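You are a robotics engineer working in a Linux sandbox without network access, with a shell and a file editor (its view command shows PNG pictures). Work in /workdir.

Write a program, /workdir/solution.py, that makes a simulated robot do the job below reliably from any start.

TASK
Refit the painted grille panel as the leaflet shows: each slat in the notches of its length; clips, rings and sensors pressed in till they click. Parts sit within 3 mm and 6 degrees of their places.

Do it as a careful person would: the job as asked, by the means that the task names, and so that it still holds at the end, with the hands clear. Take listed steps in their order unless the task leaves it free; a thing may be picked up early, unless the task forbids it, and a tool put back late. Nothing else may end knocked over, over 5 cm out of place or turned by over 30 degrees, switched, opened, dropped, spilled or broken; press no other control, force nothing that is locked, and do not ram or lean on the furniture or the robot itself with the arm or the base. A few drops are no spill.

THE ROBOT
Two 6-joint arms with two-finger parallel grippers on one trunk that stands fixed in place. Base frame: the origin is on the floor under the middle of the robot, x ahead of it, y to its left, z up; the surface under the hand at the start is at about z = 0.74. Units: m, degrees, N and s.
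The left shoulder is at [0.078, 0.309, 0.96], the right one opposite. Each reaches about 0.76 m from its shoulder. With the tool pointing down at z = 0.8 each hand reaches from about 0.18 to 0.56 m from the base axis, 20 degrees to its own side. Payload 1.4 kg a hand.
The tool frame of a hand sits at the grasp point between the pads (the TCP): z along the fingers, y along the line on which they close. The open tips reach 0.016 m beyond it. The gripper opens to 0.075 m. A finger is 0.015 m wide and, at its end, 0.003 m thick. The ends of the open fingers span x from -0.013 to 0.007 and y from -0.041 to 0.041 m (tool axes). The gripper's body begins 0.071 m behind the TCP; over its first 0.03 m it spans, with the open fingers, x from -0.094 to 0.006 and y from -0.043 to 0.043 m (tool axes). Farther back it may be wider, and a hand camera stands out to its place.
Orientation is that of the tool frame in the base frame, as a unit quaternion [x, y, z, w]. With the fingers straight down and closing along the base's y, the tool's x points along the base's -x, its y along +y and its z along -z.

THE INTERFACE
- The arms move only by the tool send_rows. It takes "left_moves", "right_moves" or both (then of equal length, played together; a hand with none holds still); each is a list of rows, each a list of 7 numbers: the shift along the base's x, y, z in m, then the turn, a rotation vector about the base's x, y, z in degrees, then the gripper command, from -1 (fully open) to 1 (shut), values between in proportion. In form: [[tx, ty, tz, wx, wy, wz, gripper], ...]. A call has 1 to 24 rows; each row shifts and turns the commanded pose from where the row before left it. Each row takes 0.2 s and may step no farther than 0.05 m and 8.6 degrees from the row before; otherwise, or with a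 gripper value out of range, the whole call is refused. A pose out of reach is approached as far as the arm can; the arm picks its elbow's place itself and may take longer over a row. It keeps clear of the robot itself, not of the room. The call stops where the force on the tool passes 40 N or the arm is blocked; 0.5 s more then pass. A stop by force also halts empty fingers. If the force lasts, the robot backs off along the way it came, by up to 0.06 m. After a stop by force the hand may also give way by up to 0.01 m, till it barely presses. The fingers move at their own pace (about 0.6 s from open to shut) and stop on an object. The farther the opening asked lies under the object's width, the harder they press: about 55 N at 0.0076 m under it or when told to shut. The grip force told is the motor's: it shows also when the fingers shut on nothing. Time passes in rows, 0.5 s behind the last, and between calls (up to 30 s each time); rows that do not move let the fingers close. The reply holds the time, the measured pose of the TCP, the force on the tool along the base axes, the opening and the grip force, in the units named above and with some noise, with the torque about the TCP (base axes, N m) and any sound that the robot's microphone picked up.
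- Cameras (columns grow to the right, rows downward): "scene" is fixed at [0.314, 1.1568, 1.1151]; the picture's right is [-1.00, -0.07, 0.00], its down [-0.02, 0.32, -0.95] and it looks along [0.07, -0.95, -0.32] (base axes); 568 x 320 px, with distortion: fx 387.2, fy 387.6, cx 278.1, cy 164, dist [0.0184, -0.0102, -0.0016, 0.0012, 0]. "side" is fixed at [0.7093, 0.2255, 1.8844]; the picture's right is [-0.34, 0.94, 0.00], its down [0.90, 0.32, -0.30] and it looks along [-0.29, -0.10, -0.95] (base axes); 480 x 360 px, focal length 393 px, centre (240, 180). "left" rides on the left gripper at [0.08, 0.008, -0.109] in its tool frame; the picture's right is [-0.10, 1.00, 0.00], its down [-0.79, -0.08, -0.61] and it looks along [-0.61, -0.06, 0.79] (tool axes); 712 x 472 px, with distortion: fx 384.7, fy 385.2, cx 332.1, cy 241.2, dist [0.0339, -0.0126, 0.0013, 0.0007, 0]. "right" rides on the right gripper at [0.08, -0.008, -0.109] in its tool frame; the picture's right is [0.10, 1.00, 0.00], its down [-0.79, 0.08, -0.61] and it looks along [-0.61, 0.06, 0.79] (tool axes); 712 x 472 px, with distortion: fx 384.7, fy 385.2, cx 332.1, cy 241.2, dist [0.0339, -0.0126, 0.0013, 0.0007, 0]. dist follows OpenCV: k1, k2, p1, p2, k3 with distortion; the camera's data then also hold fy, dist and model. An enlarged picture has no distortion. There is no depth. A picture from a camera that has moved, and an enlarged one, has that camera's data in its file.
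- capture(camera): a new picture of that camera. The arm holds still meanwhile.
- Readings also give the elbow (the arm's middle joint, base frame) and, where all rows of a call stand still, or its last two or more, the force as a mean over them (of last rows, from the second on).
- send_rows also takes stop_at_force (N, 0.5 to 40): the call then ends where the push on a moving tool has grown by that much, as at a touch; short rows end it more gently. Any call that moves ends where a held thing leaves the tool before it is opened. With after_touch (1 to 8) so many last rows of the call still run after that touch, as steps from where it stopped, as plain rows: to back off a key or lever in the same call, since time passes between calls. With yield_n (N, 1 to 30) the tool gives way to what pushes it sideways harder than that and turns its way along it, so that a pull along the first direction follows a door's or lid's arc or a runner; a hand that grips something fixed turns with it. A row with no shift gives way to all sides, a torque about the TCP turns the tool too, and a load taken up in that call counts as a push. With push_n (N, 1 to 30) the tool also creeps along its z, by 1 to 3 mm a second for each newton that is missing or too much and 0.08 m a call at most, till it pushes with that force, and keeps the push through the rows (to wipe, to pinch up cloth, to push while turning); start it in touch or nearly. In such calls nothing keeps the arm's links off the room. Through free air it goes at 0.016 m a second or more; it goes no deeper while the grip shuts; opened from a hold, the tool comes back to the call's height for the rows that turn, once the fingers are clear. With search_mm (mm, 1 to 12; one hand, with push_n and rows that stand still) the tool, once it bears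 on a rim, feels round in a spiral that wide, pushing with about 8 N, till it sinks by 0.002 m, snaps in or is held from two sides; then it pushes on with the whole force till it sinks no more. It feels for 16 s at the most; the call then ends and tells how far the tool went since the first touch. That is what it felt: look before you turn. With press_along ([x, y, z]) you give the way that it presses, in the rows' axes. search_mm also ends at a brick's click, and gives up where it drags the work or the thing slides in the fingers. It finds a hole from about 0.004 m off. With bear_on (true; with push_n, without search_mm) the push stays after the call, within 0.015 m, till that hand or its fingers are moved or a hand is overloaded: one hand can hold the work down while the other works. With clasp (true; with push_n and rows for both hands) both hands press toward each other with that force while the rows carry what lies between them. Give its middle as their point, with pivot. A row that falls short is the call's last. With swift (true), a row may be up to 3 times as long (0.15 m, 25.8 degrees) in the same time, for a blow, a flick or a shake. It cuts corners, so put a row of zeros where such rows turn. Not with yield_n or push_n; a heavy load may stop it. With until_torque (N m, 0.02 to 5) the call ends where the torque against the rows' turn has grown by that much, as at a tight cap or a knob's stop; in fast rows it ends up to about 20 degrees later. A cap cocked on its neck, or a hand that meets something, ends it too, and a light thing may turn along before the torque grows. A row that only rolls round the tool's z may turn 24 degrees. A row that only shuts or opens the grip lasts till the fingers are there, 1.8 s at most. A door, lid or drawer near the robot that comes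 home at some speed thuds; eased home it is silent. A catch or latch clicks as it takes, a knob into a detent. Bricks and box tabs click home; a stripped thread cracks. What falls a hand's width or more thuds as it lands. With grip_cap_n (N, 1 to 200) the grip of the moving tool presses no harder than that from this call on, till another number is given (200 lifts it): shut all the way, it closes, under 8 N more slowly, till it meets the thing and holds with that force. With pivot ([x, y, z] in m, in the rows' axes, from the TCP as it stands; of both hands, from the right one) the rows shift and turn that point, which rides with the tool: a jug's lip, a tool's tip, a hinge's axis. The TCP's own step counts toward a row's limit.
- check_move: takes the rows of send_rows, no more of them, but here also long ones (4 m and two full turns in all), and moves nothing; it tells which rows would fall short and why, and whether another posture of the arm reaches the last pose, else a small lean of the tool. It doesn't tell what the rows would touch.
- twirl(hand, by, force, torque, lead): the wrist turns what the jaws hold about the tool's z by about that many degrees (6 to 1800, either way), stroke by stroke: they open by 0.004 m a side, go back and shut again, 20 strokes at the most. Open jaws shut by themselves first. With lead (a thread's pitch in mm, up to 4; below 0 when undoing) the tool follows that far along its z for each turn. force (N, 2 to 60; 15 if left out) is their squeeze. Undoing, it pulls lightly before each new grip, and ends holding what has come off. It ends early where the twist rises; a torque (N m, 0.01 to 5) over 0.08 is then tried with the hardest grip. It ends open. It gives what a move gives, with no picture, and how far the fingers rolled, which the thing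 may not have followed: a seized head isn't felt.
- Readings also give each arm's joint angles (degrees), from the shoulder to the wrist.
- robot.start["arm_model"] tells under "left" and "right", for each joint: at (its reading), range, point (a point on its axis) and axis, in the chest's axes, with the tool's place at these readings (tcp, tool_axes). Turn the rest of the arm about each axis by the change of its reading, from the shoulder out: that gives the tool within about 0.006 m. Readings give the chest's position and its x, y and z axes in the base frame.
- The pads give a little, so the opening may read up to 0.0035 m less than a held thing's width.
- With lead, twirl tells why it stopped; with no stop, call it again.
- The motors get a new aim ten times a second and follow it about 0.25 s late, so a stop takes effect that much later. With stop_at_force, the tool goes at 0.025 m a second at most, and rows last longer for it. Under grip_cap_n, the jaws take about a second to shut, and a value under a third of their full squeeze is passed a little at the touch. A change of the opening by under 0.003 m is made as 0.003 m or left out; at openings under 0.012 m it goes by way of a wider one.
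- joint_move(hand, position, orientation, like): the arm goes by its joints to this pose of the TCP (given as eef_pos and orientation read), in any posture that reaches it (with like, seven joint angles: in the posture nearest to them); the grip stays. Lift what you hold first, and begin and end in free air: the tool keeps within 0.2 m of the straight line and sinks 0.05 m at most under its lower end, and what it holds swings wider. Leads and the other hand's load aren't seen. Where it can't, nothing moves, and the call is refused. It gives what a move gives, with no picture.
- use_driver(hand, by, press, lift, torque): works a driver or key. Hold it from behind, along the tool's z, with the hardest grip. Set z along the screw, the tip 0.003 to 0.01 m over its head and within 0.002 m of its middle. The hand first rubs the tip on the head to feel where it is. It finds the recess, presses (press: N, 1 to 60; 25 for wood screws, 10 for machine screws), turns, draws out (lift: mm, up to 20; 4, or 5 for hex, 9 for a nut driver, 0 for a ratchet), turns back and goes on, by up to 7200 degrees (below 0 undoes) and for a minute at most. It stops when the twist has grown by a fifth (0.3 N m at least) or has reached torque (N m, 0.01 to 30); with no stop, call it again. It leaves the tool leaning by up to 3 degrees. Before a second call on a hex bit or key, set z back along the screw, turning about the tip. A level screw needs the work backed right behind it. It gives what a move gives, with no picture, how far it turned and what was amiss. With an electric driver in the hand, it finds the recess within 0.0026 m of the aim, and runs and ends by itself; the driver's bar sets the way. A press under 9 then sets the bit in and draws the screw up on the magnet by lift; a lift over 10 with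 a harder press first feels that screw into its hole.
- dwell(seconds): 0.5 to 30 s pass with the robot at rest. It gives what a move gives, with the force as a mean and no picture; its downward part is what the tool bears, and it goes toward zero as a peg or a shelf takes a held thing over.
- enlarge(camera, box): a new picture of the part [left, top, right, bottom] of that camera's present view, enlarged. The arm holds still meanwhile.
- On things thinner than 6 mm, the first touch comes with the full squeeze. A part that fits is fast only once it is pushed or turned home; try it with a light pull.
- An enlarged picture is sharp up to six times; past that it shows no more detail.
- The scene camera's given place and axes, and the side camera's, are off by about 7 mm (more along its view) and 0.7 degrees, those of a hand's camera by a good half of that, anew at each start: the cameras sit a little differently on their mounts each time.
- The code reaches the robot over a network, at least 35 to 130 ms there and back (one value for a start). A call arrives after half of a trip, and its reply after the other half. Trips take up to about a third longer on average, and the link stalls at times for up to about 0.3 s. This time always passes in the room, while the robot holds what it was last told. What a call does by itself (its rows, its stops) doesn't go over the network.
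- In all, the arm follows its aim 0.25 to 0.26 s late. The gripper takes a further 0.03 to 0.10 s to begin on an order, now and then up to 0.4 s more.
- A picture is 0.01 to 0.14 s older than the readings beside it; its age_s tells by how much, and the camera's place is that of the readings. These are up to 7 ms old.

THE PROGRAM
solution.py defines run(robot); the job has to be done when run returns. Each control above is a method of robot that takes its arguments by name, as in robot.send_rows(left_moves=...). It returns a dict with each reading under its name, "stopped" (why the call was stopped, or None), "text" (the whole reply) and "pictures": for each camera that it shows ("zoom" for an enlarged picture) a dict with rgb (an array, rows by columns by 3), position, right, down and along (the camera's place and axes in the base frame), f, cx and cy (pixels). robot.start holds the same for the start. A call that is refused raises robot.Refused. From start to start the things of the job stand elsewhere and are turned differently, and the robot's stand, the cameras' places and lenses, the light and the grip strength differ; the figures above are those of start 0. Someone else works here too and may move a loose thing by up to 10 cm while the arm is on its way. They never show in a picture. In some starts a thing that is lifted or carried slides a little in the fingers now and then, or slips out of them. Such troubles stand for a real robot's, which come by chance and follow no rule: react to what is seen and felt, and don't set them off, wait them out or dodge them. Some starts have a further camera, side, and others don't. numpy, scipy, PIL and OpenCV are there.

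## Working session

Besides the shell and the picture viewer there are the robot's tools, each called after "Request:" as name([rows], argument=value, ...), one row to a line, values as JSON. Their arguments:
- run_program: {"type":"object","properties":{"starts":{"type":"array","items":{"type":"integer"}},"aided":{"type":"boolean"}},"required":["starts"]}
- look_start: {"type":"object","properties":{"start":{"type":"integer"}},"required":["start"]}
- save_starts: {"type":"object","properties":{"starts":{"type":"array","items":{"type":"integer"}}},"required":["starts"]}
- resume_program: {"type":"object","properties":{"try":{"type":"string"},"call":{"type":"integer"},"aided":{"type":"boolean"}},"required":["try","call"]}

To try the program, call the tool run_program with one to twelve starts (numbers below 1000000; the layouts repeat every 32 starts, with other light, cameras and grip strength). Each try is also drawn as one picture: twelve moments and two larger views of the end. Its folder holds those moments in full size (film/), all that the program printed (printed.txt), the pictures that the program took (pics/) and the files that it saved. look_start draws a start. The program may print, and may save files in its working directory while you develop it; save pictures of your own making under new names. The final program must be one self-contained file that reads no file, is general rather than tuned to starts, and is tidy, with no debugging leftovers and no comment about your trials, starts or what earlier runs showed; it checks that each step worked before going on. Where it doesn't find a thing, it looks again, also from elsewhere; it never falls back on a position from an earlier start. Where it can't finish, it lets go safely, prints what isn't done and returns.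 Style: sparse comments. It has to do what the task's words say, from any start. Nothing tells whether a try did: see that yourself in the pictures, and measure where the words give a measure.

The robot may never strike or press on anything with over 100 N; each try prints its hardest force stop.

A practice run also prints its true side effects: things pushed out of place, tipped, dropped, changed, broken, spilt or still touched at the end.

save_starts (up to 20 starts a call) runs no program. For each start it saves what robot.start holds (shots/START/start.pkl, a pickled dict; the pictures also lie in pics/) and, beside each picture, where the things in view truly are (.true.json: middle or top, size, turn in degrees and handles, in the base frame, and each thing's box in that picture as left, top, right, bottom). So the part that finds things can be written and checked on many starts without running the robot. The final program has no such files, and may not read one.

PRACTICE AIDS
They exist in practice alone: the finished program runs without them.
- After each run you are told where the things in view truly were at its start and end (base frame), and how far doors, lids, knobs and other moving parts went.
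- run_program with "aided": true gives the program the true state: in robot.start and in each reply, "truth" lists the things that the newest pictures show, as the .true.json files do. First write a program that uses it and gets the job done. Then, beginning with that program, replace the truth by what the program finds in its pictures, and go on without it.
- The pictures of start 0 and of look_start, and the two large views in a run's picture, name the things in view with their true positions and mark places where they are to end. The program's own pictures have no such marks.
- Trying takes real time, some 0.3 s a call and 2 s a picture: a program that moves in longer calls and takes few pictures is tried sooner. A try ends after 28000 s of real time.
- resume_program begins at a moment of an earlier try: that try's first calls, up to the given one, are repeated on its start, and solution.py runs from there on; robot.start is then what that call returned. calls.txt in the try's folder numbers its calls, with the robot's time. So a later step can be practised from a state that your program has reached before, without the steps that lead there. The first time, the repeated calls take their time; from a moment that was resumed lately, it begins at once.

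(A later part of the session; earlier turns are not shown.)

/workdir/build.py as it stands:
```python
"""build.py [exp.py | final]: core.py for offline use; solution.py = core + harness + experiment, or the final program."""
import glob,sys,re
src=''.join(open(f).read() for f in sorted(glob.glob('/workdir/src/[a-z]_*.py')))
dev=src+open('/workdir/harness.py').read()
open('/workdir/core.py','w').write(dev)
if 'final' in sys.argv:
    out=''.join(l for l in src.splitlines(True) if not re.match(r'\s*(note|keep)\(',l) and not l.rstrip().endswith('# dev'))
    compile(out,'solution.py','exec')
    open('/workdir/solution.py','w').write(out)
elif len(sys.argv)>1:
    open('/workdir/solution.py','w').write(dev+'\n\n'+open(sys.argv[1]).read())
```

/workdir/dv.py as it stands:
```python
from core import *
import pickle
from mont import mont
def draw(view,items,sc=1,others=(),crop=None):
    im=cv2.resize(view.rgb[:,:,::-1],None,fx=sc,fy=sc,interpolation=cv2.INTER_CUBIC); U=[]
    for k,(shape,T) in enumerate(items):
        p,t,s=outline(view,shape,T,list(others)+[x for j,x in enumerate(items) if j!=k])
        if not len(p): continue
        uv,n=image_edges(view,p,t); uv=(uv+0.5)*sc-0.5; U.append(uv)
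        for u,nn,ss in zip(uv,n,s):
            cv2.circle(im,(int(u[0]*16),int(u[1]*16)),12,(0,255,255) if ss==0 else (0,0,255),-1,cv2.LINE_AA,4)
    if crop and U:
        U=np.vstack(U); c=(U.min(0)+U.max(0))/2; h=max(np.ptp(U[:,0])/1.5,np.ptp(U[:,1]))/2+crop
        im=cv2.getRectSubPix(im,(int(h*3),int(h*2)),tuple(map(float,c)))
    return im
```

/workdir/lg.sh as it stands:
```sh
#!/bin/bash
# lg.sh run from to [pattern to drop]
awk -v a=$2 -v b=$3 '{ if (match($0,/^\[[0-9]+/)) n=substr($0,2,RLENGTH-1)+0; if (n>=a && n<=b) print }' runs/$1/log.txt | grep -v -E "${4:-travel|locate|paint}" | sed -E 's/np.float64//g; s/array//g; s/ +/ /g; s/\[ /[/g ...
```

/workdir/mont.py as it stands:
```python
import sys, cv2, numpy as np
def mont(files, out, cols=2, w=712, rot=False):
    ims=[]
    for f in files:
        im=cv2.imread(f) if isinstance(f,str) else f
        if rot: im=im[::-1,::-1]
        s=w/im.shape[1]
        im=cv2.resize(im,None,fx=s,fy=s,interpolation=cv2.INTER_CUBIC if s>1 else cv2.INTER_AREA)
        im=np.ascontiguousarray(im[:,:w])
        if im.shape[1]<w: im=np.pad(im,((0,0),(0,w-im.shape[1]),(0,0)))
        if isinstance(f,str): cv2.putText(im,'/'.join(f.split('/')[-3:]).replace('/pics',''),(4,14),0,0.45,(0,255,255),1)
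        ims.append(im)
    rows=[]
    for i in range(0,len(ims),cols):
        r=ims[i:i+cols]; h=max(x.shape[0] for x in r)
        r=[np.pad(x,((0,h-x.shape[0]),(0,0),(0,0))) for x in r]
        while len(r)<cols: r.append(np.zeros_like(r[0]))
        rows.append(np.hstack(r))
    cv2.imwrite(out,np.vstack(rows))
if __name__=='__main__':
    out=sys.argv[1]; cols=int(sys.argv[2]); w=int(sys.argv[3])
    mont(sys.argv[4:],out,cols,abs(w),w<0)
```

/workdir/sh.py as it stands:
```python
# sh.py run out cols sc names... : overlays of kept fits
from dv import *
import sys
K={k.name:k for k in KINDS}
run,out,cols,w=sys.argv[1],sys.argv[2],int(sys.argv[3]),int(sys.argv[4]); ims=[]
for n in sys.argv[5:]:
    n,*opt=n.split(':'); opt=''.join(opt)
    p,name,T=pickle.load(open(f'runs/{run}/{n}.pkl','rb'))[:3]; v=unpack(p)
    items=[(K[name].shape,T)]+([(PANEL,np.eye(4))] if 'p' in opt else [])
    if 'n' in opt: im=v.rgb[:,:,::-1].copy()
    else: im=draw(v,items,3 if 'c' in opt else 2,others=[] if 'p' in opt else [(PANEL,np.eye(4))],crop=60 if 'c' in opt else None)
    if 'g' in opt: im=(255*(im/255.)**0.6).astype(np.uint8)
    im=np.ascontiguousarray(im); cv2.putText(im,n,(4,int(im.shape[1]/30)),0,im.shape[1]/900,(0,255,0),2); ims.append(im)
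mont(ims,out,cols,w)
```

```bash
cd /workdir && cat src/g_bench.py
```

```text
# ---------------------------------------------------------------- what is known of the bench

class Bench:
    """The arms, and all that their cameras have shown."""

    def __init__(self, robot):
        chest = frame(robot.start["chest axes"], robot.start["chest position"])
        self.robot = robot
        self.calibration = Calibration({side: Chain(robot.start["arm_model"][side], chest) for side in ("left", "right")})
        self.arms = [Arm(robot, side, self.calibration) for side in ("left", "right")]
        self.parts = []
        self.refuted = []
        self.parked = set()
        self.leaflet = None
        self.blocks = []
        self.fixed = None
        self.table = None
        self.surveyed = False
        self.greys = {arm.side: [] for arm in self.arms}

    def from_base(self, T):
        return inv(self.calibration.panel()) @ T

    def fixtures(self):
        unknown = (box_shape((570, 950), (-250, 600), (740, 900)), self.from_base(np.eye(4)))
        return [(PANEL, np.eye(4)), (STAND, self.from_base(np.eye(4))), unknown if self.leaflet is None else (LEAFLET, self.leaflet)] + self.blocks

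    def placed(self, but=None):
        return [(part.shape, part.T) for part in self.parts if part is not but]

    def relief(self, but=None):
        if not self.surveyed:
            return Relief(self.fixtures() + [(box_shape((-750, 650), (-900, 900), (-30, 50)), np.eye(4))])
        if self.fixed is None:
            self.fixed = Relief(self.fixtures())
        return Relief(self.placed(but), self.fixed)

    def outline_of(self, arm):
        points = hand_points(arm.opening if arm.load is None else arm.width, arm.mount[:3, 3])
        if arm.load is None:
            return points
        load = apply(arm.hold, arm.load.shape.points)
        return np.vstack([points, np.c_[load, np.zeros(len(load))]])

    def travel(self, arm, goal, opening=0.0):
        for other in self.arms:
            if other is not arm:
                self.park(other)
        self.parked.discard(arm.side)
        self.follow(arm, goal, opening)

    def follow(self, arm, goal, opening=0.0):
        relief = self.relief(arm.load)
        if arm.load is None:
            depth = relief.depth(arm.tool[None], self.outline_of(arm), 2)[0]
            if depth > -3 * MM:
                arm.withdraw(raised(arm.tool, depth + 12 * MM))
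            arm.opening = opening
        for _ in range(3):
            legs = route(arm, goal, self.outline_of(arm), relief)
            if legs is None:
                break
            stopped = arm.send(arm.steps(legs))
            arm.error = np.zeros(6)
            miss = gap(arm.tool, goal)
            note("travel", arm.side, (goal[:3, 3] / MM).round(), "miss", (miss[:3] / MM).round(1), (miss[3:] / DEG).round(1), stopped)
            if norm(miss[:3]) < 15 * MM and norm(miss[3:]) < 6 * DEG:
                return
            note("SHORT", stopped)
            if stopped not in (None, "out of reach"):
                arm.move(raised(arm.tool, 30 * MM))
        arm.failures.append(goal)
        raise Trouble("the hand finds no clear way")

    def park(self, arm):
        if arm.side not in self.parked:
            outward = np.sign(arm.chain.base[1])
            self.follow(arm, self.calibration.tool(arm.side, np.array([55 * outward, -5, 95, 85, 0, 0]) * DEG))
            self.parked.add(arm.side)

    def look(self, arm):
        view = arm.look()
        if arm.load is not None:
            arm.load.T = arm.tool @ arm.hold
        view.located = self.locate(arm, view)
        self.greys[arm.side] += filter(None, [view.table_grey()])
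        view.grey = np.median(self.greys[arm.side][-9:] or [view.grey])
        return view

    def locate(self, arm, view):
        """Finds the panel in a view, which tells where the hand truly is and sharpens the calibration."""
        laden, others = copy.copy(view), self.placed(arm.load)
        if arm.load is not None:
            laden.riders = view.riders + [(arm.load.shape, inv(arm.mount) @ arm.hold)]
        cov = self.calibration.doubt(arm.side, arm.q)
        doubt = np.sqrt(np.trace(cov[:3, :3])) + 0.3 * np.sqrt(np.trace(cov[3:, 3:]))
        if doubt > 12 * MM:
            share, start = sight_panel(view, span(12 * DEG if self.calibration.views else np.pi, 3 * DEG))
            note("paint", round(share, 2))
            if share < 0.12:
                return False
            start = refine([laden], PANEL, start, 4 * cov, view.eye, others, ((16, 8), (12, 6)), np.eye(4)).T
            fit = pin_down([laden], PANEL, start, 4 * cov, view.eye, others, 0.8, np.eye(4), np.diag([3 * MM] * 3 + [0.7 * DEG] * 3) ** 2)
        else:
            fit = pin_down([laden], PANEL, np.eye(4), 4 * cov, view.eye, others, 0.8, guesses=2 * cov)
            if fit.count > 30 and fit.score < 0.85:
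                cov = self.calibration.doubt(arm.side, arm.q, 0.8 * DEG)
                wider = pin_down([laden], PANEL, np.eye(4), 4 * cov, view.eye, others, guesses=cov)
                note("wider", round(fit.score, 2), fit.count, round(wider.score, 2), wider.count)
                fit = wider if wider.score > fit.score + 0.06 and wider.count > 30 else fit
        note("locate", arm.side, "doubt", round(doubt / MM, 1), "score", round(fit.score, 2), fit.count, "off", (gap(view.T, inv(fit.T) @ view.T) / UNITS).round(2))
        if fit.count < 16 or fit.score < 0.7 + 0.004 * max(50 - fit.count, 0):
            return False
        view.T = inv(fit.T) @ view.T
        self.calibration.add(arm.side, arm.q, view.T, fit.cov)
        arm.error = gap(self.calibration.tool(arm.side, arm.q), view.T @ inv(arm.mount))
        return True

    def view_of(self, targets, distance, arms=None, unlike=(), axis=(0, 0, 0)):
        """A view of some points by the arm that has the best one, from another side (of axis) than the views in unlike."""
        targets = np.reshape(targets, (-1, 3))
        relief, options = self.relief(), []
        across = np.eye(3) - np.outer(axis, axis)
        for arm in arms or self.arms:
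            poses, cost = viewpoints(arm, targets, distance, self.outline_of(arm), relief)
            cameras = poses @ arm.mount
            for view in unlike:
                turned = np.linalg.norm(gap(view.T, cameras)[:, 3:], axis=1)
                parallax = np.arccos(np.clip(unit((cameras[:, :3, 3] - targets.mean(0)) @ across) @ unit((view.eye - targets.mean(0)) @ across), -1, 1))
                cost = cost + 5 * np.maximum(1 - turned / (70 * DEG), 0) + 6 * np.maximum(1 - parallax / (35 * DEG), 0)
            options.append((cost.min() + 2 * (arm.side in self.parked), arm, poses[cost.argmin()]))
        cost, arm, T = min(options, key=lambda option: option[0])
        if not np.isfinite(cost):
            raise Trouble("no camera can be brought there")
        self.travel(arm, T)
        return self.look(arm)

    def measure_mounts(self):
        for arm in self.arms:
            picture = self.robot.start["pictures"][arm.side]
            for _ in range(3):
                mount, score = fit_fingers([View(picture, arm.nominal_mount)], arm.width)
                note("fingers", arm.side, round(score, 2), (gap(arm.nominal_mount, mount)[:3] / MM).round(1))
                if score > 0.7:
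                    self.calibration.mounts[arm.side] = mount
                    break
                arm.move(shift(0.03, 0, 0.01) @ arm.tool)
                picture = arm.picture()
            arm.grip(0)

    def find_panel(self):
        for x, y in ((0.48, 0.15), (0.48, 0.4), (0.48, -0.1), (0.33, 0.15), (0.6, 0.15)):
            view = self.view_of(self.from_base(shift(x, y, 0.76))[:3, 3], 0.38, self.arms[:1] if y > 0 else self.arms[1:])
            if view.located:
                return view
        raise Trouble("the panel can't be found")

    def sweep(self, known):
        """Tool poses for each arm which, with the known views, show the whole table within reach."""
        x, y = grid(np.arange(0.18, 0.8, 0.03), np.arange(-0.51, 0.79, 0.03)).T
        cells = self.from_base(shift(x, y, 0.75))[np.hypot(x - 0.06, np.abs(y) - 0.3) < 0.76, :3, 3]
        relief = self.relief()
        cells = cells[Relief(self.fixtures()).height(cells) < TABLE + 10 * MM]
        wanted = np.ones(len(cells)) - sum(sharpness(view, view.T[None], cells)[0] for view in known)
        azimuth, out, z, yaw, tilt = grid(span(66 * DEG, 11 * DEG), (0.26, 0.34, 0.42, 0.48), (-0.03, 0.03, 0.08), span(108 * DEG, 27 * DEG), span(15 * DEG, 15 * DEG)).T
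        options, gains = [], []
        for arm in self.arms:
            poses = self.from_base(shift(*arm.chain.base) @ spin(azimuth) @ shift(out, 0, z) @ tool_turn(yaw, tilt))
            poses = poses[strain(arm, poses) < 1]
            poses = poses[relief.depth(poses, self.outline_of(arm), 3) < -20 * MM]
            options += [(arm, T) for T in poses]
            sample = arm.view(arm.lens)
            gains += [sharpness(sample, batch @ arm.mount, cells) for batch in batches(poses, 200)]
        gains, chosen = np.vstack(gains), []
        while len(chosen) < 20:
            worth = np.minimum(gains, np.maximum(wanted, 0)) @ np.maximum(wanted, 0)
            if worth.max() < 2:
                break
            chosen.append(options[worth.argmax()])
            wanted = wanted - gains[worth.argmax()]
        return chosen

    def calibrate(self, arm):
        near = np.sign(self.from_base(shift(*arm.chain.base))[1, 3]) * (0.05 if arm.side == "left" else 0.14)
        views = []
        while sum(view.located for view in views) < 4 and len(views) < 8:
            views.append(self.view_of((0, near, 0), (0.33, 0.3, 0.24, 0.3)[len(views) % 4], [arm], views))
        return views

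    def look_ahead(self, arm):
        """Views of the far side of the table, till one shows the leaflet."""
        views = []
        for aside, tilt in ((0, 15), (0.05, 25), (-0.05, 8)):
            self.travel(arm, self.from_base(shift(0.42, self.calibration.values[1] + aside, 0.93) @ tool_turn(0, tilt * DEG)))
            views.append(self.look(arm))
            self.leaflet = find_leaflet(views[-1])
            if self.leaflet is not None:
                break
        return views

    def visit(self, arm, poses):
        views = []
        while poses:
            apart = np.abs(self.calibration.angles(arm.side, np.array(poses))[0] - arm.q).max(1)
            with contextlib.suppress(Trouble):
                self.travel(arm, poses.pop(apart.argmin()))
                views.append(self.look(arm))
        return views

    def survey(self):
        self.measure_mounts()
        self.scan([self.find_panel()] + self.calibrate(self.arms[0]) + self.look_ahead(self.arms[0]))
        sure = [part.middle[:2] for part in self.parts if part.score > 0.7]
        self.table = ConvexHull(np.vstack(sure + [PANEL.hull[:, :2]])).equations

    def scan(self, views, fallen=()):
        """Adds to some views till they show the whole table, and takes stock of what lies on it."""
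        stations = self.sweep(views)
        for arm in self.arms:
            if sum(side == arm.side for side, *_ in self.calibration.views) < 3:
                views += self.calibrate(arm)
            views += self.visit(arm, [T for owner, T in stations if owner is arm])
        for view in views:
            if not view.located:
                view.T = self.calibration.tool(*view.source) @ self.calibration.mount(view.source[0])
        corners = self.from_base(shift(*grid((0.15, 0.8), (-0.53, 0.8), [0]).T))[:, :2, 3]
        self.blocks, self.fixed = [], None
        evidence = Evidence(views, corners.min(0), corners.max(0), TABLE, self.fixtures())
        self.blocks = evidence.blocks()
        for part in self.parts:
            part.score *= 1 if part.astray else 0.6
        self.take_stock(find_parts(views, evidence, [family for family in FAMILIES if self.lacking(family)], self.fixtures(), fallen))
        self.surveyed = True
        keep("survey%d" % _REC.n, dict(views=[pack(v) for v in views], values=self.calibration.values, mounts=self.calibration.mounts))

    def lacking(self, family):
        return sum(len(kind.seats) for kind in family) - sum(part.kind in family and part.seat is not None for part in self.parts)

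    def loose(self, family):
        return [part for part in self.parts if part.kind in family and part.seat is None]

    def take_stock(self, found):
        """Adds newly seen parts, and keeps the surest of each family. What a close look has refuted counts for less."""
        for part in found:
            part.score *= 0.6 ** sum(other.kind.width == part.kind.width and overlap(part, other) > 0.6 for other in self.refuted)
        seated = [part for part in self.parts if part.seat is not None]
        loose = distinct(found + self.loose(KINDS))
        self.parts = seated + [part for family in FAMILIES for part in [part for part in loose if part.kind in family][:self.lacking(family)]]
        note("stock", [(part.kind.name[:9], round(float(part.score), 2), *(part.middle[:2] / MM).round().astype(int).tolist()) for part in self.loose(KINDS)])
```

```bash
cd /workdir && ls runs/015_start39 | grep -E "ident|search" | tr '\n' ' '; python3 build.py >/dev/null; python3 sh.py 015_start39 tmp/a.png 2 760 ident120:g ident120:n; W=400 ./lg.sh 015_start39 119 134 "travel|paint|stock" | head -20
```

```text
ident120.pkl ident161.pkl ident340.pkl ident53.pkl ident576.pkl ident585.pkl ident612.pkl ident654.pkl ident662.pkl ident672.pkl ident682.pkl ident724.pkl ident732.pkl ident742.pkl search1012.pkl search1092.pkl search1102.pkl search1176.pkl search1205.pkl search126.pkl search1268.pkl search1287.pkl search1312.pkl search1333.pkl search1355.pkl search487.pkl search583.pkl search592.pkl search598.pkl search604.pkl search610.pkl search618.pkl search660.pkl search669.pkl search679.pkl search688.pkl search730.pkl search739.pkl search748.pkl search755.pkl search761.pkl search767.pkl search773.pkl search779.pkl [120 241s] locate left doubt 2.8 score 0.0 0 off [0.0 0.0 0.0 0.0 0.0 0.]
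[120 241s] identify [('shortest slat', (0.37), (1.0)), ('long slat', (0.33), (1.0)), ('short slat', (0.01), (1.0))]
[120 241s] TROUBLE a shortest slat isn't where it was
[120 241s] truth-est [1.1 -9.6 0.3] z 0.751 tilt 0 est 0.3 yaw -1.3
[122 242s] locate left doubt 2.8 score 0.0 0 off [0.0 0.0 0.0 0.0 0.0 0.]
[124 246s] locate left doubt 2.7 score 0.95 210 off [1.36 0.48 -0.47 0.24 -0.04 -0.02]
[126 251s] locate left doubt 3.0 score 0.88 343 off [0.22 0.19 -4.07 0.44 0.02 -0.14]
[126 251s] found [('long slat', False, 0.8, (0.8, 1.0, 127), [-222.0, -127.0, -19.0], 0), ('short sla', False, 0.42, (0.45, 0.94, 135), [-196.0, -133.0, -19.0], 0), ('shortest ', False, 0.42, (0.6, 0.7, 132), [-184.0, -139.0, -19.0], 0)]
[128 260s] locate left doubt 2.8 score 0.91 187 off [0.02 -1.61 1.17 -0.08 -0.13 0.07]
[130 261s] locate left doubt 2.8 score 0.91 80 off [0.33 -1.44 0.82 -0.07 -0.05 0.08]
[132 266s] locate left doubt 2.7 score 0.95 405 off [-0.22 -1.42 -0.05 -0.1 -0.06 0.12]
[134 269s] locate left doubt 2.8 score 0.0 0 off [0.0 0.0 0.0 0.0 0.0 0.]
```

View /workdir/tmp/a.png

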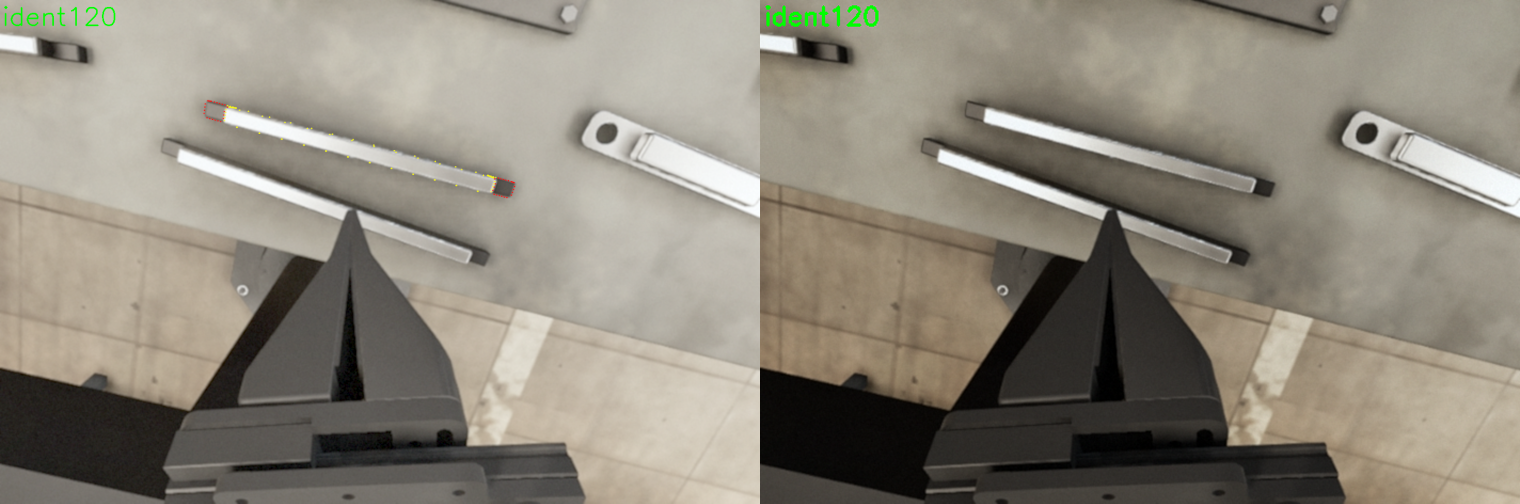

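```bash
cd /workdir && cat src/d_search.py
```

```text
# ---------------------------------------------------------------- finding things

def blueness(rgb):
    rgb = rgb.astype(np.float32)
    return np.clip(((rgb[..., 2] - rgb[..., 0]) / (rgb.mean(-1) + 20) - 0.1) / 0.25, 0, 1)


class Overhead:
    """A view redrawn as from straight above, on level planes. Columns run along x, rows along y."""

    def __init__(self, view, low, high, step):
        self.view, self.low, self.step = view, np.array(low), step
        self.x, self.y = np.meshgrid(*(np.arange(a, b, step, dtype=np.float32) for a, b in zip(low, high)))

    def layer(self, z):
        uv = self.view.project(np.dstack([self.x, self.y, np.full_like(self.x, z)])).astype(np.float32)
        return cv2.remap(self.view.rgb, uv, None, cv2.INTER_LINEAR, borderMode=cv2.BORDER_REPLICATE), self.view.sees(uv)


def sharpness(view, cameras, points, margin=20):
    """How well a camera like that of view would show level things at points from each pose, from 0 to 0.75."""
    local = apply(inv(cameras), points)
    uv = view.project(apply(view.T, local))
    rays = points - cameras[:, None, :3, 3]
    detail = view.f[0] * MM * -rays[..., 2] / (rays ** 2).sum(-1)
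    seen = view.inside(uv, margin) & view.sees(uv) & (local[..., 2] > 0.05)
    return (np.minimum(detail ** 2, 0.75) * seen).astype(np.float32)


def sight_panel(view, turns):
    """Where the panel is by its paint alone, and the share of the paint that shows there."""
    top = Overhead(view, (-0.45, -0.6), (0.45, 0.6), 4 * MM)
    rgb, seen = top.layer(0)
    paint = (blueness(rgb) - 0.4) * seen
    u, v = np.meshgrid(span(236, 4), span(236, 4))
    found = []
    for a in turns:
        x, y = u * np.cos(a) + v * np.sin(a), np.abs(v * np.cos(a) - u * np.sin(a))
        face = (np.abs(x) < 75) & (y < np.minimum(220, 231 + 0.55 * x)) & ((np.abs(x) > 53) | (y > 98 + x / 4)) & (np.hypot(x - 22, y - 181) > 21)
        match = cv2.filter2D(paint.astype(np.float32), -1, face / (0.6 * face.sum()), borderType=cv2.BORDER_CONSTANT)
        k = match.argmax()
        found.append((match.flat[k], shift(top.x.flat[k], top.y.flat[k]) @ spin(a)))
    return max(found, key=lambda item: item[0])


def fit_fingers(views, width):
    """The camera's true pose in the tool frame, from views that are placed in that frame."""
    hand, view = hand_shape(width), views[0]
    offsets = grid(span(14 * MM, 0.7 * MM), span(14 * MM, 0.7 * MM), span(8 * MM, 4 * MM)) @ view.T[:3, :3].T
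    poses = shift(*offsets.T)
    start = poses[edge_scores(view, hand, np.eye(4), poses).argmax()]
    fit = refine(views, hand, start, [5 * MM] * 3 + [0.25 * DEG] * 3, view.eye, rounds=((6, 3), (5, 2), (3, 1), (3, 0.6)), anchor=np.eye(4))
    return inv(fit.T) @ view.T, fit.score


def find_leaflet(view):
    steps = grid(span(0.1, 4 * MM), span(0.2, 5 * MM), [0], [0], [0], span(8 * DEG, 2 * DEG))
    others, fits = [(PANEL, np.eye(4))], []
    for yaw in (-17 * DEG, 0, 17 * DEG):
        T = shift(0.2, 0, TABLE) @ spin(yaw)
        poses = nudged(T, steps, T[:3, 3])
        T = poses[edge_scores(view, LEAFLET, T, poses, others, 3).argmax()]
        fits.append(refine([view], LEAFLET, T, (0.02, 0.02, 0.001, 0.002, 0.03, 0.1), T[:3, 3], others, ((8, 4), (5, 2), (3, 1))))
    best = max(fits, key=lambda fit: fit.score * (fit.count > 25))
    return best.T if best.score > 0.5 and best.count > 25 else None


class Evidence:
    """What several views show on level planes over a patch of table or panel: edges by direction, and tones."""

    STEP, LEVELS, RIM = 2 * MM, np.array([6, 11, 15, 21, 26]) * MM, 66
    DARK, LIGHT, WHITE, WOOD = 8, 9, 10, 11

    def __init__(self, views, low, high, ground, fixtures):
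        self.low, self.ground = np.array(low), ground
        self.cells = np.ceil((np.array(high) - low) / self.STEP / 4).astype(int) * 4
        sums = np.zeros((len(self.LEVELS), 13, *self.cells), np.uint16)
        coarse = self.low + self.STEP * (4 * grid(*(np.arange(n // 4) for n in self.cells)) + 1.5)
        coarse = np.c_[coarse, np.full(len(coarse), ground + 14 * MM)]
        scene = Scene(fixtures)
        for view in views:
            weight = 30 * sharpness(view, view.T[None], coarse, 3)[0]
            lit = np.nonzero(weight > 2)[0]
            if len(lit):
                weight[lit] *= scene.cast(view.eye, unit(coarse[lit] - view.eye))[0] > np.linalg.norm(coarse[lit] - view.eye, axis=1)
                self.gather(view, (weight * (weight > 2)).astype(np.uint16).reshape(self.cells // 4).repeat(4, 0).repeat(4, 1), sums)
        self.maps = np.zeros((len(self.LEVELS), 12, *(self.cells + 2 * self.RIM)), np.uint8)
        for level, layer in enumerate(sums):
            self.maps[level, :, self.RIM:-self.RIM, self.RIM:-self.RIM] = layer[:12] * (255 / np.maximum(layer[12], 1)).astype(np.float32)

    def gather(self, view, weights, sums):
        i, j = np.nonzero(weights)
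        points = np.c_[self.low + self.STEP * np.c_[i, j], np.full(len(i), self.ground + 14 * MM)]
        flow = [(view.project(points + step) - view.project(points)).astype(np.float32) for step in MM * np.eye(3)[:2]]
        index = [map_index((np.cos(a) * flow[0] + np.sin(a) * flow[1])[:, ::-1] * (-1, 1), np.zeros(1)) for a in np.arange(8) * np.pi / 8]
        for level, height in enumerate(self.LEVELS):
            points[:, 2] = self.ground + height
            uv = view.project(points)
            u, v = np.clip(uv + 0.5, 0, view.size - 1).astype(np.int32).T
            rgb = view.rgb[v, u].astype(np.float32)
            dark, wood = view.darkness(rgb), (rgb[:, 0] > 1.6 * rgb[:, 2] + 8) & (rgb[:, 0] > 0.6 * view.grey)
            layers = [edge_maps(view, 2)[k, v, u] / np.float32(255) for k in index] + [dark, 1 - dark, view.whiteness(rgb), wood, 1]
            weight = 8 * weights[i, j] * view.sees(uv)
            for channel, layer in enumerate(layers):
                sums[level, channel][i, j] += (layer * weight).astype(np.uint16)

    def spots(self, kind, rest, count):
        """The poses at which a part that rests like this suits the evidence best."""
        x, y, z, direction, channel = template(kind, rest).T
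        levels = np.abs(z[:, None] - self.LEVELS).argmin(1)
        best, best_yaw = np.zeros(self.cells, np.uint16), np.zeros(self.cells, np.float32)
        for yaw in yaws_of(kind, rest):
            channels = np.where(channel < 0, np.round((direction + yaw) * 8 / np.pi) % 8, channel).astype(int)
            i, j = np.round(apply(spin(yaw), np.c_[x, y, z])[:, :2] / self.STEP).astype(int).T + self.RIM
            total = np.zeros(self.cells, np.uint16)
            for level, k, a, b in zip(levels, channels, i, j):
                total += self.maps[level, k, a:a + self.cells[0], b:b + self.cells[1]]
            best_yaw[total > best] = yaw
            best = np.maximum(best, total)
        found = []
        while len(found) < count and best.max() > 0.45 * 255 * len(x):
            cell = np.array(np.unravel_index(best.argmax(), best.shape))
            T = shift(*(self.low + self.STEP * cell), self.ground) @ spin(best_yaw[tuple(cell)]) @ kind.rests[rest]
            found.append((best.max() / 255 / len(x), T))
            taken = cv2.convexHull(np.round((apply(T, kind.shape.hull)[:, :2] - self.low) / self.STEP).astype(np.int32)[:, ::-1].copy())
            cv2.fillConvexPoly(best, taken, 0)
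            cv2.polylines(best, [taken], True, 0, 5)
        return found

    def blocks(self):
        """Wooden things on the table, as boxes."""
        wood = cv2.morphologyEx((self.maps[2, self.WOOD] > 110).astype(np.uint8), cv2.MORPH_OPEN, np.ones((5, 5), np.uint8))
        found = []
        for contour in cv2.findContours(wood, cv2.RETR_EXTERNAL, cv2.CHAIN_APPROX_SIMPLE)[0]:
            if cv2.contourArea(contour) > 200:
                s = Shape()
                s.prism((self.low + self.STEP * (cv2.boxPoints(cv2.minAreaRect(contour))[:, ::-1] - self.RIM)) / MM, -30, -8)
                found.append((s.done(), np.eye(4)))
        return found


def yaws_of(kind, rest):
    if kind.round:
        return [0.0] if abs(kind.rests[rest][2, 2]) > 0.99 else np.arange(16) * np.pi / 8
    return np.arange(0, 180 if abs(kind.rests[rest][2, 2]) > 0.99 else 360, 2 if kind in SLATS else 3) * DEG


@functools.lru_cache(None)
def template(kind, rest):
    """A resting part from above: x, y, height, and an edge's direction or else the channel of a tone."""
    T = kind.rests[rest]
    above = View({"rgb": np.zeros((400, 400, 3)), "f": 1400, "cx": 200, "cy": 200}, shift(0, 0, 1) @ turn(0, np.pi))
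    points, tangents, _ = outline(above, kind.shape, T)
    level = (np.abs(tangents[:, 2]) < 0.5) & (points[:, 2] > 3 * MM)
    rows = [thinned(np.c_[points, np.arctan2(tangents[:, 1], tangents[:, 0]), np.full(len(points), -1)][level], 48)]
    size = np.abs(apply(T, kind.shape.hull)).max(0) + 7 * MM
    points = grid(span(size[0], 1.5 * MM), span(size[1], 1.5 * MM), [10 * MM])
    rays, scene = unit(points - above.eye), Scene([(kind.shape, T)])
    depth, tone, _ = scene.cast(above.eye, rays, -1.5 * MM)
    beside = (scene.cast(above.eye, rays, 4 * MM)[2] < 0) & (scene.cast(above.eye, rays, 7 * MM)[2] == 0)
    points[:, 2] = np.where(np.isfinite(depth), 1 - depth, 10 * MM)
    for where, channel, count in ((tone == DARK, Evidence.DARK, 24), (tone == WHITE, Evidence.WHITE, 24), (beside, Evidence.LIGHT, 14)):
        rows.append(thinned(np.c_[points, np.zeros(len(points)), np.full(len(points), channel)][where], count))
    return np.vstack(rows)


def thinned(rows, count):
    """So many rows whose points lie far apart."""
    chosen, apart = [], np.ones(len(rows))
    for _ in range(min(count, len(rows))):
        chosen.append(apart.argmax())
        apart = np.minimum(apart, np.linalg.norm(rows[:, :2] - rows[chosen[-1], :2], axis=1))
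    return rows[chosen]


def fit_resting(view, kind, T, others, reach=6 * MM, rise=1.5 * MM, any_way=True):
    """A part that rests about at T, fitted to a view and scored. A round one that lies may point any way."""
    middle = apply(T, kind.shape.middle)
    axes = spin(0 if kind.round else heading(T[:3, 0]))[:3, :3]
    across = span(reach, max(1.2 * MM, reach / 12))
    grazing = angle_between(view.eye - middle, UP) > 55 * DEG
    offsets = grid(across if kind.round else [0], across, span(3 * MM * grazing, 1.5 * MM)) @ axes.T
    lying = kind.round and abs(T[2, 2]) < 0.99
    fits = []
    for yaw in np.arange(8 if lying and any_way else 1) * np.pi / 4:
        start = moved(T, np.r_[0, 0, 0, 0, 0, yaw], middle)
        turns = span(16 * DEG, 8 * DEG) if lying else [0] if kind.round else span(reach / 0.12, 0.7 * DEG)
        poses = nudged(start, np.array([np.r_[offset, 0, 0, a] for offset in offsets for a in turns]), middle)
        scores = edge_scores(view, kind.shape, start, poses, others)
        if not kind.round:
            start = poses[scores.argmax()]
            along = span((8 if kind in SLATS else 2) * reach, MM)
            poses = start @ shift(along)
            scores = edge_scores(view, kind.shape, start, poses, others) - 0.5 * np.abs(along)
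        fits.append((scores.max(), poses[scores.argmax()]))
    best = Part(kind, T, 0.0)
    for _, start in sorted(fits, key=lambda item: -item[0])[:3]:
        level = 4 * DEG if lying else 0.4 * DEG
        fit = refine([view], kind.shape, start, (4 * MM, 4 * MM, rise, level, level, 10 * DEG), None, others)
        like, sight = likeness(view, kind.shape, fit.T, others)
        if fit.score * like > best.score:
            best.T, best.score, best.sight, best.edges = fit.T, fit.score * like, sight, fit.score
            best.dev = (round(fit.score, 2), round(float(like), 2), fit.count)  # dev
    return best


def overlap(a, b):
    outlines = [cv2.convexHull(part.corners[:, :2].astype(np.float32) * 1000) for part in (a, b)]
    return cv2.intersectConvexConvex(*outlines)[0] / min(map(cv2.contourArea, outlines))


def find_parts(views, evidence, families, others, fallen=()):
    """All parts of these families that the views show on the table, the surest first. Fallen kinds may lie in any way."""
    jobs = []
    for family in families:
        kind = family[(len(family) - 1) // 2]
        for rest in range(len(kind.rests) if kind in fallen else 1):
            for rough, T in evidence.spots(kind, rest, 3 * len(family) * len(kind.seats) + 2):
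                corners = apply(T, kind.shape.hull)
                merits = np.array([np.sqrt(sharpness(view, view.T[None], corners, 6)[0]).mean() for view in views])
                jobs += [(k, family, T, rough) for k in np.argsort(-merits)[:2] if merits[k] > 0.7 * merits.max() > 0]
    found = []
    for k, family, T, rough in sorted(jobs, key=lambda job: job[0]):
        part = max((fit_resting(views[k], kind, T, others) for kind in family), key=lambda part: part.score)
        ray = part.middle - views[k].eye
        part.T = shift(*ray * (evidence.ground - part.corners[:, 2].min()) / ray[2]) @ part.T
        part.rough, part.view = rough, k  # dev
        part.score *= min(part.sight + 0.15, 1)
        found.append(part)
    return distinct([part for part in found if part.score > 0.35])


def distinct(parts):
    """The surest of parts that would lie in each other, the surest first."""
    kept = []
    for part in sorted(parts, key=lambda part: -part.score):
        if all(overlap(part, other) < 0.3 or (part.astray or other.astray) and part.kind.width != other.kind.width for other in kept):
            kept.append(part)
    return kept


def along_rays(kind, T, eye):
    """Poses that look like T from eye, but lie higher, lower or aslant."""
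    heights = np.arange(-30, 25, 3) * MM
    ends = apply(T, kind.ends)
    rays = (ends - eye) / (ends - eye)[:, 2:]
    if kind.round:
        height, a, b = grid(heights, span(30 * DEG, 15 * DEG), span(30 * DEG, 15 * DEG)).T
        steps = np.c_[np.outer(height, rays.mean(0)), a, b, 0 * a]
    else:
        lifted = ends + grid(heights, heights)[..., None] * rays
        steps = np.c_[lifted.mean(1) - ends.mean(0), np.cross(T[:3, 0], unit(lifted[:, 0] - lifted[:, 1]))]
    return nudged(T, steps, ends.mean(0))


def find_astray(views, kind, around, seats, others, relief):
    """Parts that lie on the panel or on other things: sought in each view alone, then moved along its rays till all agree."""
    def likeliest(T, poses):
        scores = sum(edge_scores(view, kind.shape, T, poses) for view in views)
        return scores.max(), poses[scores.argmax()]

    guesses = []
    for view in views:
        evidence = Evidence([view], around[:2] - 0.14, around[:2] + 0.14, 0.0, others[:1])
        for rest in range(len(kind.rests)):
            for _, T in evidence.spots(kind, rest, 10):
                score, T = likeliest(T, along_rays(kind, T, view.eye))
                guesses.append((score, T) if kind.round else likeliest(T, T @ shift(span(50 * MM, MM))))
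    found = []
    for T in seats + [T for _, T in sorted(guesses, key=lambda guess: -guess[0])[:24]]:
        fit = refine(views, kind.shape, T, [3 * MM] * 3 + [8 * DEG] * 3, None, others)
        points = apply(fit.T, kind.shape.points)
        buried = np.mean(relief.height(points) > points[:, 2] + 3 * MM) > 0.2
        borne = (relief.height(points, 3) - points[:, 2]).max() > -4 * MM and relief.height(points, 2).max() > TABLE
        if fit.count > 40 and (borne and not buried or any(kind.apart(fit.T, seat) < kind.entry / 2 for seat in seats)):
            like, sight = np.mean([likeness(view, kind.shape, fit.T, others) for view in views], 0)
            found.append(Part(kind, fit.T, fit.score * like * min(sight + 0.4, 1), astray=True))
            found[-1].dev = (round(fit.score, 2), round(float(like), 2), fit.count, round(float(sight), 2))  # dev
    return distinct([part for part in found if part.score > 0.35])
```

```bash
cd /workdir && cat src/c_vision.py
```

```text
# ---------------------------------------------------------------- pictures and model fitting

LINEAR = ((np.arange(256) / 255) ** 2.2).astype(np.float32)


def camera_pose(picture):
    return frame([picture["right"], picture["down"], picture["along"]], picture["position"])


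@functools.lru_cache(4)
def linear_light(view):
    return cv2.GaussianBlur(LINEAR[view.rgb], (0, 0), 0.7)


@functools.lru_cache(3)
def edge_maps(view, spread):
    """How well each pixel lies on an edge: 16 maps by the way it brightens, then 8 by direction alone."""
    tone = cv2.GaussianBlur(view.rgb.astype(np.float32), (0, 0), 0.9)
    gx, gy = cv2.Sobel(tone, -1, 1, 0, scale=1 / 8), cv2.Sobel(tone, -1, 0, 1, scale=1 / 8)
    red = gx[..., 0] ** 2 + gy[..., 0] ** 2 > gx[..., 2] ** 2 + gy[..., 2] ** 2
    gx, gy = np.where(red, gx[..., 0], gx[..., 2]), np.where(red, gy[..., 0], gy[..., 2])
    size, angle = cv2.cartToPolar(gx, gy)
    size = np.maximum(size - 0.9 * cv2.blur(size, (7, 7)), 0) ** 2
    strength = (255 * size / (size + 1.5)).astype(np.uint8)
    way = (angle * (64 / np.pi) + 0.5).astype(np.uint8) & 127
    table = np.zeros(256, np.uint8)
    kernel = cv2.getStructuringElement(cv2.MORPH_ELLIPSE, (2 * spread + 1,) * 2)
    maps = []
    for k in range(16):
        table[:128] = 255 * np.clip((32 - np.abs(wrap(np.arange(128) * 360 / 128 - 22.5 * k, 360))) / 16, 0, 1)
        agree = cv2.multiply(cv2.LUT(way, table), strength, scale=1 / 255)
        maps.append(cv2.blur(cv2.dilate(agree, kernel), (3, 3)))
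    return np.array(maps + [np.maximum(maps[k], maps[k + 8]) for k in range(8)])


def map_index(normals, signs):
    way = np.round(np.arctan2(normals[..., 1], normals[..., 0]) * 8 / np.pi).astype(int)
    return np.where(signs == 0, 16 + way % 8, (way + 8 * (signs < 0)) % 16)


class View:
    """A picture, where it was taken from (T), and the shapes that ride with the camera."""

    def __init__(self, picture, T, riders=(), grey=150.0):
        self.rgb = np.ascontiguousarray(picture["rgb"], np.uint8)
        self.T = T
        self.riders = list(riders)
        self.f = np.array([picture["f"], picture.get("fy", picture["f"])], float)
        self.centre = np.array([picture["cx"], picture["cy"]], float) - 0.5
        self.dist = np.array(picture.get("dist", np.zeros(5)), float)
        self.size = np.array(self.rgb.shape[1::-1])
        self.open = None
        self.grey = grey
        self.located, self.source = False, None

    @property
    def eye(self):
        return self.T[:3, 3]

    def project(self, points):
        local = (points - self.eye) @ self.T[:3, :3]
        depth = np.maximum(local[..., 2], 1e-3)
        x, y = local[..., 0] / depth, local[..., 1] / depth
        k1, k2, p1, p2, k3 = self.dist[:5]
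        r = np.minimum(x * x + y * y, 2.0)
        gain = 1 + r * (k1 + r * (k2 + r * k3))
        return np.stack([x * gain + 2 * p1 * x * y + p2 * np.minimum(r + 2 * x * x, 6),
                         y * gain + p1 * np.minimum(r + 2 * y * y, 6) + 2 * p2 * x * y], -1) * self.f + self.centre

    def inside(self, uv, margin=4):
        return ((uv >= margin) & (uv <= self.size - 1 - margin)).all(-1)

    def hand(self):
        return [(shape, self.T @ T) for shape, T in self.riders]

    def sample(self, image, uv, *layer):
        uv = np.clip(uv + 0.5, 0, self.size - 1).astype(np.int32)
        return image[(*layer, uv[..., 1], uv[..., 0])]

    def sees(self, uv):
        """Whether these pixels are in the picture and not hidden by the hand."""
        if self.open is None:
            self.open = np.ones(self.rgb.shape[:2], np.uint8)
            for shape, T in self.hand():
                for corners in shape.corners:
                    cv2.fillConvexPoly(self.open, cv2.convexHull(self.project(apply(T, corners)).astype(np.int32)), 0)
            self.open = cv2.erode(self.open, np.ones((9, 9), np.uint8))
        return self.inside(uv) & (self.sample(self.open, uv) > 0)

    def table_grey(self):
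        """How bright the bare table is in this view, or None if little of it shows."""
        uv = self.project(np.c_[grid(span(0.22, 0.015), span(0.5, 0.015)), np.full(31 * 67, TABLE)])
        rgb = self.sample(self.rgb, uv[self.sees(uv)]).astype(float).reshape(-1, 3)
        level = rgb.max(1)[(np.ptp(rgb, axis=1) < 0.25 * rgb.max(1)) & (rgb.max(1) > 70)]
        return float(np.median(level)) if len(level) > 100 else None

    def darkness(self, rgb, light=1.0):
        return np.clip((0.66 - rgb.max(-1) / (light * self.grey)) / 0.22, 0, 1)

    def whiteness(self, rgb, light=1.0):
        return np.clip((rgb.mean(-1) / (light * self.grey) - 0.95) / 0.2, 0, 1)

    def edges_across(self, uv, normals, signs, reach):
        """Offsets and strengths of the three clearest edges along each normal."""
        steps = np.arange(-reach - 1, reach + 1.01, 0.5)
        line = uv[:, None] + steps[None, :, None] * normals[:, None]
        profile = 0
        for aside in (-1.2, 0, 1.2):
            at = (line + aside * normals[:, None, ::-1] * (1, -1)).astype(np.float32)
            profile = profile + cv2.remap(linear_light(self), at[..., 0], at[..., 1], cv2.INTER_CUBIC, borderMode=cv2.BORDER_REPLICATE) / 3
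        slope = profile[:, 2:] - profile[:, :-2]
        size = np.where(slope.sum(2) * signs[:, None] < 0, 0, np.sqrt((slope ** 2).sum(2)))
        a, b, c = size[:, :-2], size[:, 1:-1], size[:, 2:]
        offset = steps[2:-2] + 0.25 * (a - c) / np.minimum(a - 2 * b + c, -1e-9)
        strength = np.sqrt(((116 * slope[:, 1:-1] / (np.maximum(profile[:, 2:-2], 0) + 0.004) ** 0.55) ** 2).mean(2))
        strength = np.where((b > a) & (b >= c) & (strength > 1.5), strength, 0)
        best = np.argsort(-strength, 1)[:, :3]
        return np.clip(np.take_along_axis(offset, best, 1), -99, 99), np.take_along_axis(strength, best, 1)


def outline(view, shape, T, others=(), margin=1.2 * MM):
    """The edge points of a shape that the view should show: points, tangents, and which side is the brighter.
    The panel is the world's frame, so the other things move with it."""
    points, tangents = apply(T, shape.edges[:, :3]), shape.edges[:, 3:6] @ T[:3, :3].T
    out, bulge = shape.edges[:, 6:9] @ T[:3, :3].T, shape.edges[:, 9]
    to_eye = view.eye - points
    square = to_eye - tangents * (to_eye * tangents).sum(1)[:, None]
    across = unit(np.cross(tangents, square))
    facing = (across * out).sum(1)
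    k = np.minimum(np.abs(bulge) / np.maximum(np.linalg.norm(square, axis=1), 1e-6), 1)
    points = points + across * (bulge * np.where(facing < 0, -1, 1) * np.sqrt(1 - k * k))[:, None] + unit(square) * (np.abs(bulge) * k)[:, None]
    keep = view.inside(view.project(points)) & (np.linalg.norm(square, axis=1) > 0.2 * np.linalg.norm(to_eye, axis=1)) & (k < 0.9)
    keep &= (bulge == 0) | ~out.any(1) | (np.abs(facing) > 0.98)
    points, tangents, across = points[keep], tangents[keep], across[keep]
    if not len(points):
        return points, tangents, np.zeros(0)
    if shape is PANEL:
        others = [(other, T @ place) for other, place in others]
    scene = Scene([(shape, T)] + list(others) + view.hand())
    distance = np.linalg.norm(points - view.eye, axis=1)
    depth = scene.cast(view.eye, unit(points - view.eye), np.where(scene.owners == 0, -0.3 * MM, margin))[0]
    seen = depth > distance - 3 * margin
    aside = across * np.maximum(0.8 * MM, 1.3 * distance / view.f[0])[:, None]
    dark = (scene.cast(view.eye, unit(np.vstack([points + aside, points - aside]) - view.eye))[1] == DARK).reshape(2, -1)
    seen &= ~dark.all(0)
    return points[seen], tangents[seen], (dark[1].astype(float) - dark[0])[seen]


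def image_edges(view, points, tangents):
    uv = view.project(points)
    along = unit(view.project(points + 1e-4 * tangents) - uv)
    return uv, along[:, ::-1] * (-1, 1)


def sensitivity(view, points, normals, pivot):
    """Pixels along each normal for a step of the shape about pivot."""
    local = (points - view.eye) @ view.T[:3, :3]
    g = np.c_[normals, -(normals * local[:, :2]).sum(1) / local[:, 2]] * view.f[0] / local[:, 2:] @ view.T[:3, :3].T
    return np.c_[g, np.cross(points - pivot, g)]


def moved(T, step, pivot):
    return nudge(shift(*pivot), step) @ shift(*-pivot) @ T


class Fit:
    """A fitted pose, the share of its edges that were found, and its covariance about the pivot."""

    def __init__(self, T, score=0.0, count=0, cov=None):
        self.T, self.score, self.count = T, score, count
        self.cov = np.eye(6) if cov is None else cov


def grid(*axes):
    return np.stack(np.meshgrid(*axes, indexing="ij"), -1).reshape(-1, len(axes))


def span(reach, step):
    return np.arange(-round(reach / step), round(reach / step) + 1) * step


def edge_scores(view, shape, T, poses, others=(), spread=2):
    """For many poses near T, how well the shape's edges lie on those of the picture."""
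    points, tangents, signs = outline(view, shape, T, others)
    if len(points) < 8:
        return np.zeros(len(poses))
    some = np.unique(np.linspace(0, len(points) - 1, 80).astype(int))
    index = map_index(image_edges(view, points[some], tangents[some])[1], signs[some])
    points, maps = apply(inv(T), points[some]), edge_maps(view, spread)
    return np.concatenate([view.sample(maps, view.project(apply(batch, points)), index).mean(1) for batch in batches(poses)]) / 255


def batches(items, size=2000):
    return [items[k:k + size] for k in range(0, len(items), size)]


def nudged(T, steps, pivot):
    """T for each of many steps about pivot."""
    moves = shift(*(steps[:, :3] + pivot).T)
    moves[:, :3, :3] = Rotation.from_rotvec(steps[:, 3:]).as_matrix()
    return moves @ shift(*-pivot) @ T


def refine(views, shape, T, sigma, pivot=None, others=(), rounds=((5, 2.0), (3, 1.0), (3, 0.6)), anchor=None):
    """Pulls the shape's edges onto the pictures'. sigma (6 values or a covariance) holds it near anchor."""
    anchor = T if anchor is None else anchor
    pivot = apply(anchor, shape.middle) if pivot is None else pivot
    held = np.linalg.inv(np.diag(np.square(sigma)) if np.ndim(sigma) == 1 else sigma)
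    local = apply(inv(anchor), pivot)
    for reach, width in rounds:
        centre = apply(T, local)
        rows = []
        for view in views:
            points, tangents, signs = outline(view, shape, T, others)
            if len(points):
                zoom = np.sqrt(max(view.f[0] / 400, 1))
                uv, normals = image_edges(view, points, tangents)
                offsets, strengths = view.edges_across(uv, normals, signs, int(np.ceil(reach * zoom)))
                rows.append((sensitivity(view, points, normals, centre) / zoom, offsets / zoom, strengths))
        if sum(len(row[0]) for row in rows) < 8:
            return Fit(T)
        J, offsets, strengths = (np.vstack(column) for column in zip(*rows))
        merit = strengths ** 2 / (strengths ** 2 + 9) * (strengths / (strengths.max(1, keepdims=True) + 1e-6)) ** 0.3
        away = gap(anchor @ shift(*local), T @ shift(*local))
        step, each = np.zeros(6), np.arange(len(J))
        for _ in range(7):
            match = merit / (1 + ((offsets - (J @ step)[:, None]) / (1.5 * width)) ** 2) ** 2
            pick = match.argmax(1)
            weight = match[each, pick] / width ** 2
            known = J.T @ (J * weight[:, None]) + held
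            step = np.linalg.solve(known, J.T @ (weight * offsets[each, pick]) - held @ away)
        T = moved(T, step, centre)
    close = np.abs(offsets - (J @ step)[:, None]) < 1.0
    return Fit(T, float((close * merit).max(1).mean()), len(J), np.linalg.inv(known))


SCATTER = np.random.default_rng(0).normal(size=(4000, 6))


def pin_down(views, shape, T, cov, pivot, others=(), enough=0.85, anchor=None, guesses=None):
    """Like refine, but from further guesses as long as the fit is poor."""
    anchor = T if anchor is None else anchor
    rounds = ((8, 4), (5, 2), (3, 1), (3, 0.6))
    best = refine(views, shape, T, cov, pivot, others, rounds, anchor)
    if best.score < enough and best.count:
        poses = nudged(T, SCATTER @ np.linalg.cholesky(cov if guesses is None else guesses).T, pivot)
        for k in np.argsort(-sum(edge_scores(view, shape, T, poses, others, 3) for view in views))[:5]:
            fit = refine(views, shape, poses[k], cov, pivot, others, rounds, anchor)
            best = fit if fit.score > best.score and fit.count > 0.6 * best.count else best
            if best.score >= enough:
                break
    return best


def scatter(T, sigma):
    """The covariance, in the world's axes, of errors whose sizes are given along and about the axes of T."""
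    spread = np.kron(np.eye(2), T[:3, :3]) * sigma
    return spread @ spread.T


def likeness(view, shape, T, others=()):
    """How well the picture is dark, white or neither where the shape says so, and the share of it that is in sight."""
    low, high = shape.hull.min(0) - 4 * MM, shape.hull.max(0) + 4 * MM
    points = apply(T, low + (high - low) * np.random.default_rng(0).random((500, 3)))
    uv, rays = view.project(points), unit(points - view.eye)
    scene = Scene([(shape, T)] + list(others) + view.hand())
    blur = max(0.6 * MM, 1.2 * norm(T[:3, 3] - view.eye) / view.f[0])
    _, tone, owner = scene.cast(view.eye, rays, np.where(scene.owners == 0, -blur, blur))
    _, outer_tone, outer_owner = scene.cast(view.eye, rays, blur)
    whole = Scene([(shape, T)]).cast(view.eye, rays, -blur)[2] == 0
    shown = view.inside(uv, 1)
    rgb = view.sample(view.rgb, uv).astype(float)
    sure, beside = shown & (owner == 0) & (tone == outer_tone), shown & (outer_owner < 0)
    light = np.clip(np.percentile(rgb[beside].max(1), 40) / view.grey, 0.4, 1) if beside.sum() > 5 else 0.8
    dark = view.darkness(rgb, light)
    grey = np.ptp(rgb, axis=1) < 0.3 * rgb.max(1) + 12
    result = 1.0
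    for where, match, enough in ((sure & (tone == DARK), view.darkness(rgb) * grey, 0.8), (sure & (tone == WHITE), view.whiteness(rgb, light), 0.6),
                                 (sure & (tone == CHROME), (1 - dark) * grey, 0.6), (beside, 1 - dark, 0.7)):
        if where.sum() > 5:
            result *= min(match[where].mean() / enough, 1)
    return result, (shown & (owner == 0)).sum() / max(whole.sum(), 1)
```

```bash
cd /workdir && python3 sh.py 015_start39 tmp/a.png 1 1400 ident120:c && cat dv.py
```

```text
from core import *
import pickle
from mont import mont
def draw(view,items,sc=1,others=(),crop=None):
    im=cv2.resize(view.rgb[:,:,::-1],None,fx=sc,fy=sc,interpolation=cv2.INTER_CUBIC); U=[]
    for k,(shape,T) in enumerate(items):
        p,t,s=outline(view,shape,T,list(others)+[x for j,x in enumerate(items) if j!=k])
        if not len(p): continue
        uv,n=image_edges(view,p,t); uv=(uv+0.5)*sc-0.5; U.append(uv)
        for u,nn,ss in zip(uv,n,s):
            cv2.circle(im,(int(u[0]*16),int(u[1]*16)),12,(0,255,255) if ss==0 else (0,0,255),-1,cv2.LINE_AA,4)
    if crop and U:
        U=np.vstack(U); c=(U.min(0)+U.max(0))/2; h=max(np.ptp(U[:,0])/1.5,np.ptp(U[:,1]))/2+crop
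        im=cv2.getRectSubPix(im,(int(h*3),int(h*2)),tuple(map(float,c)))
    return im
```

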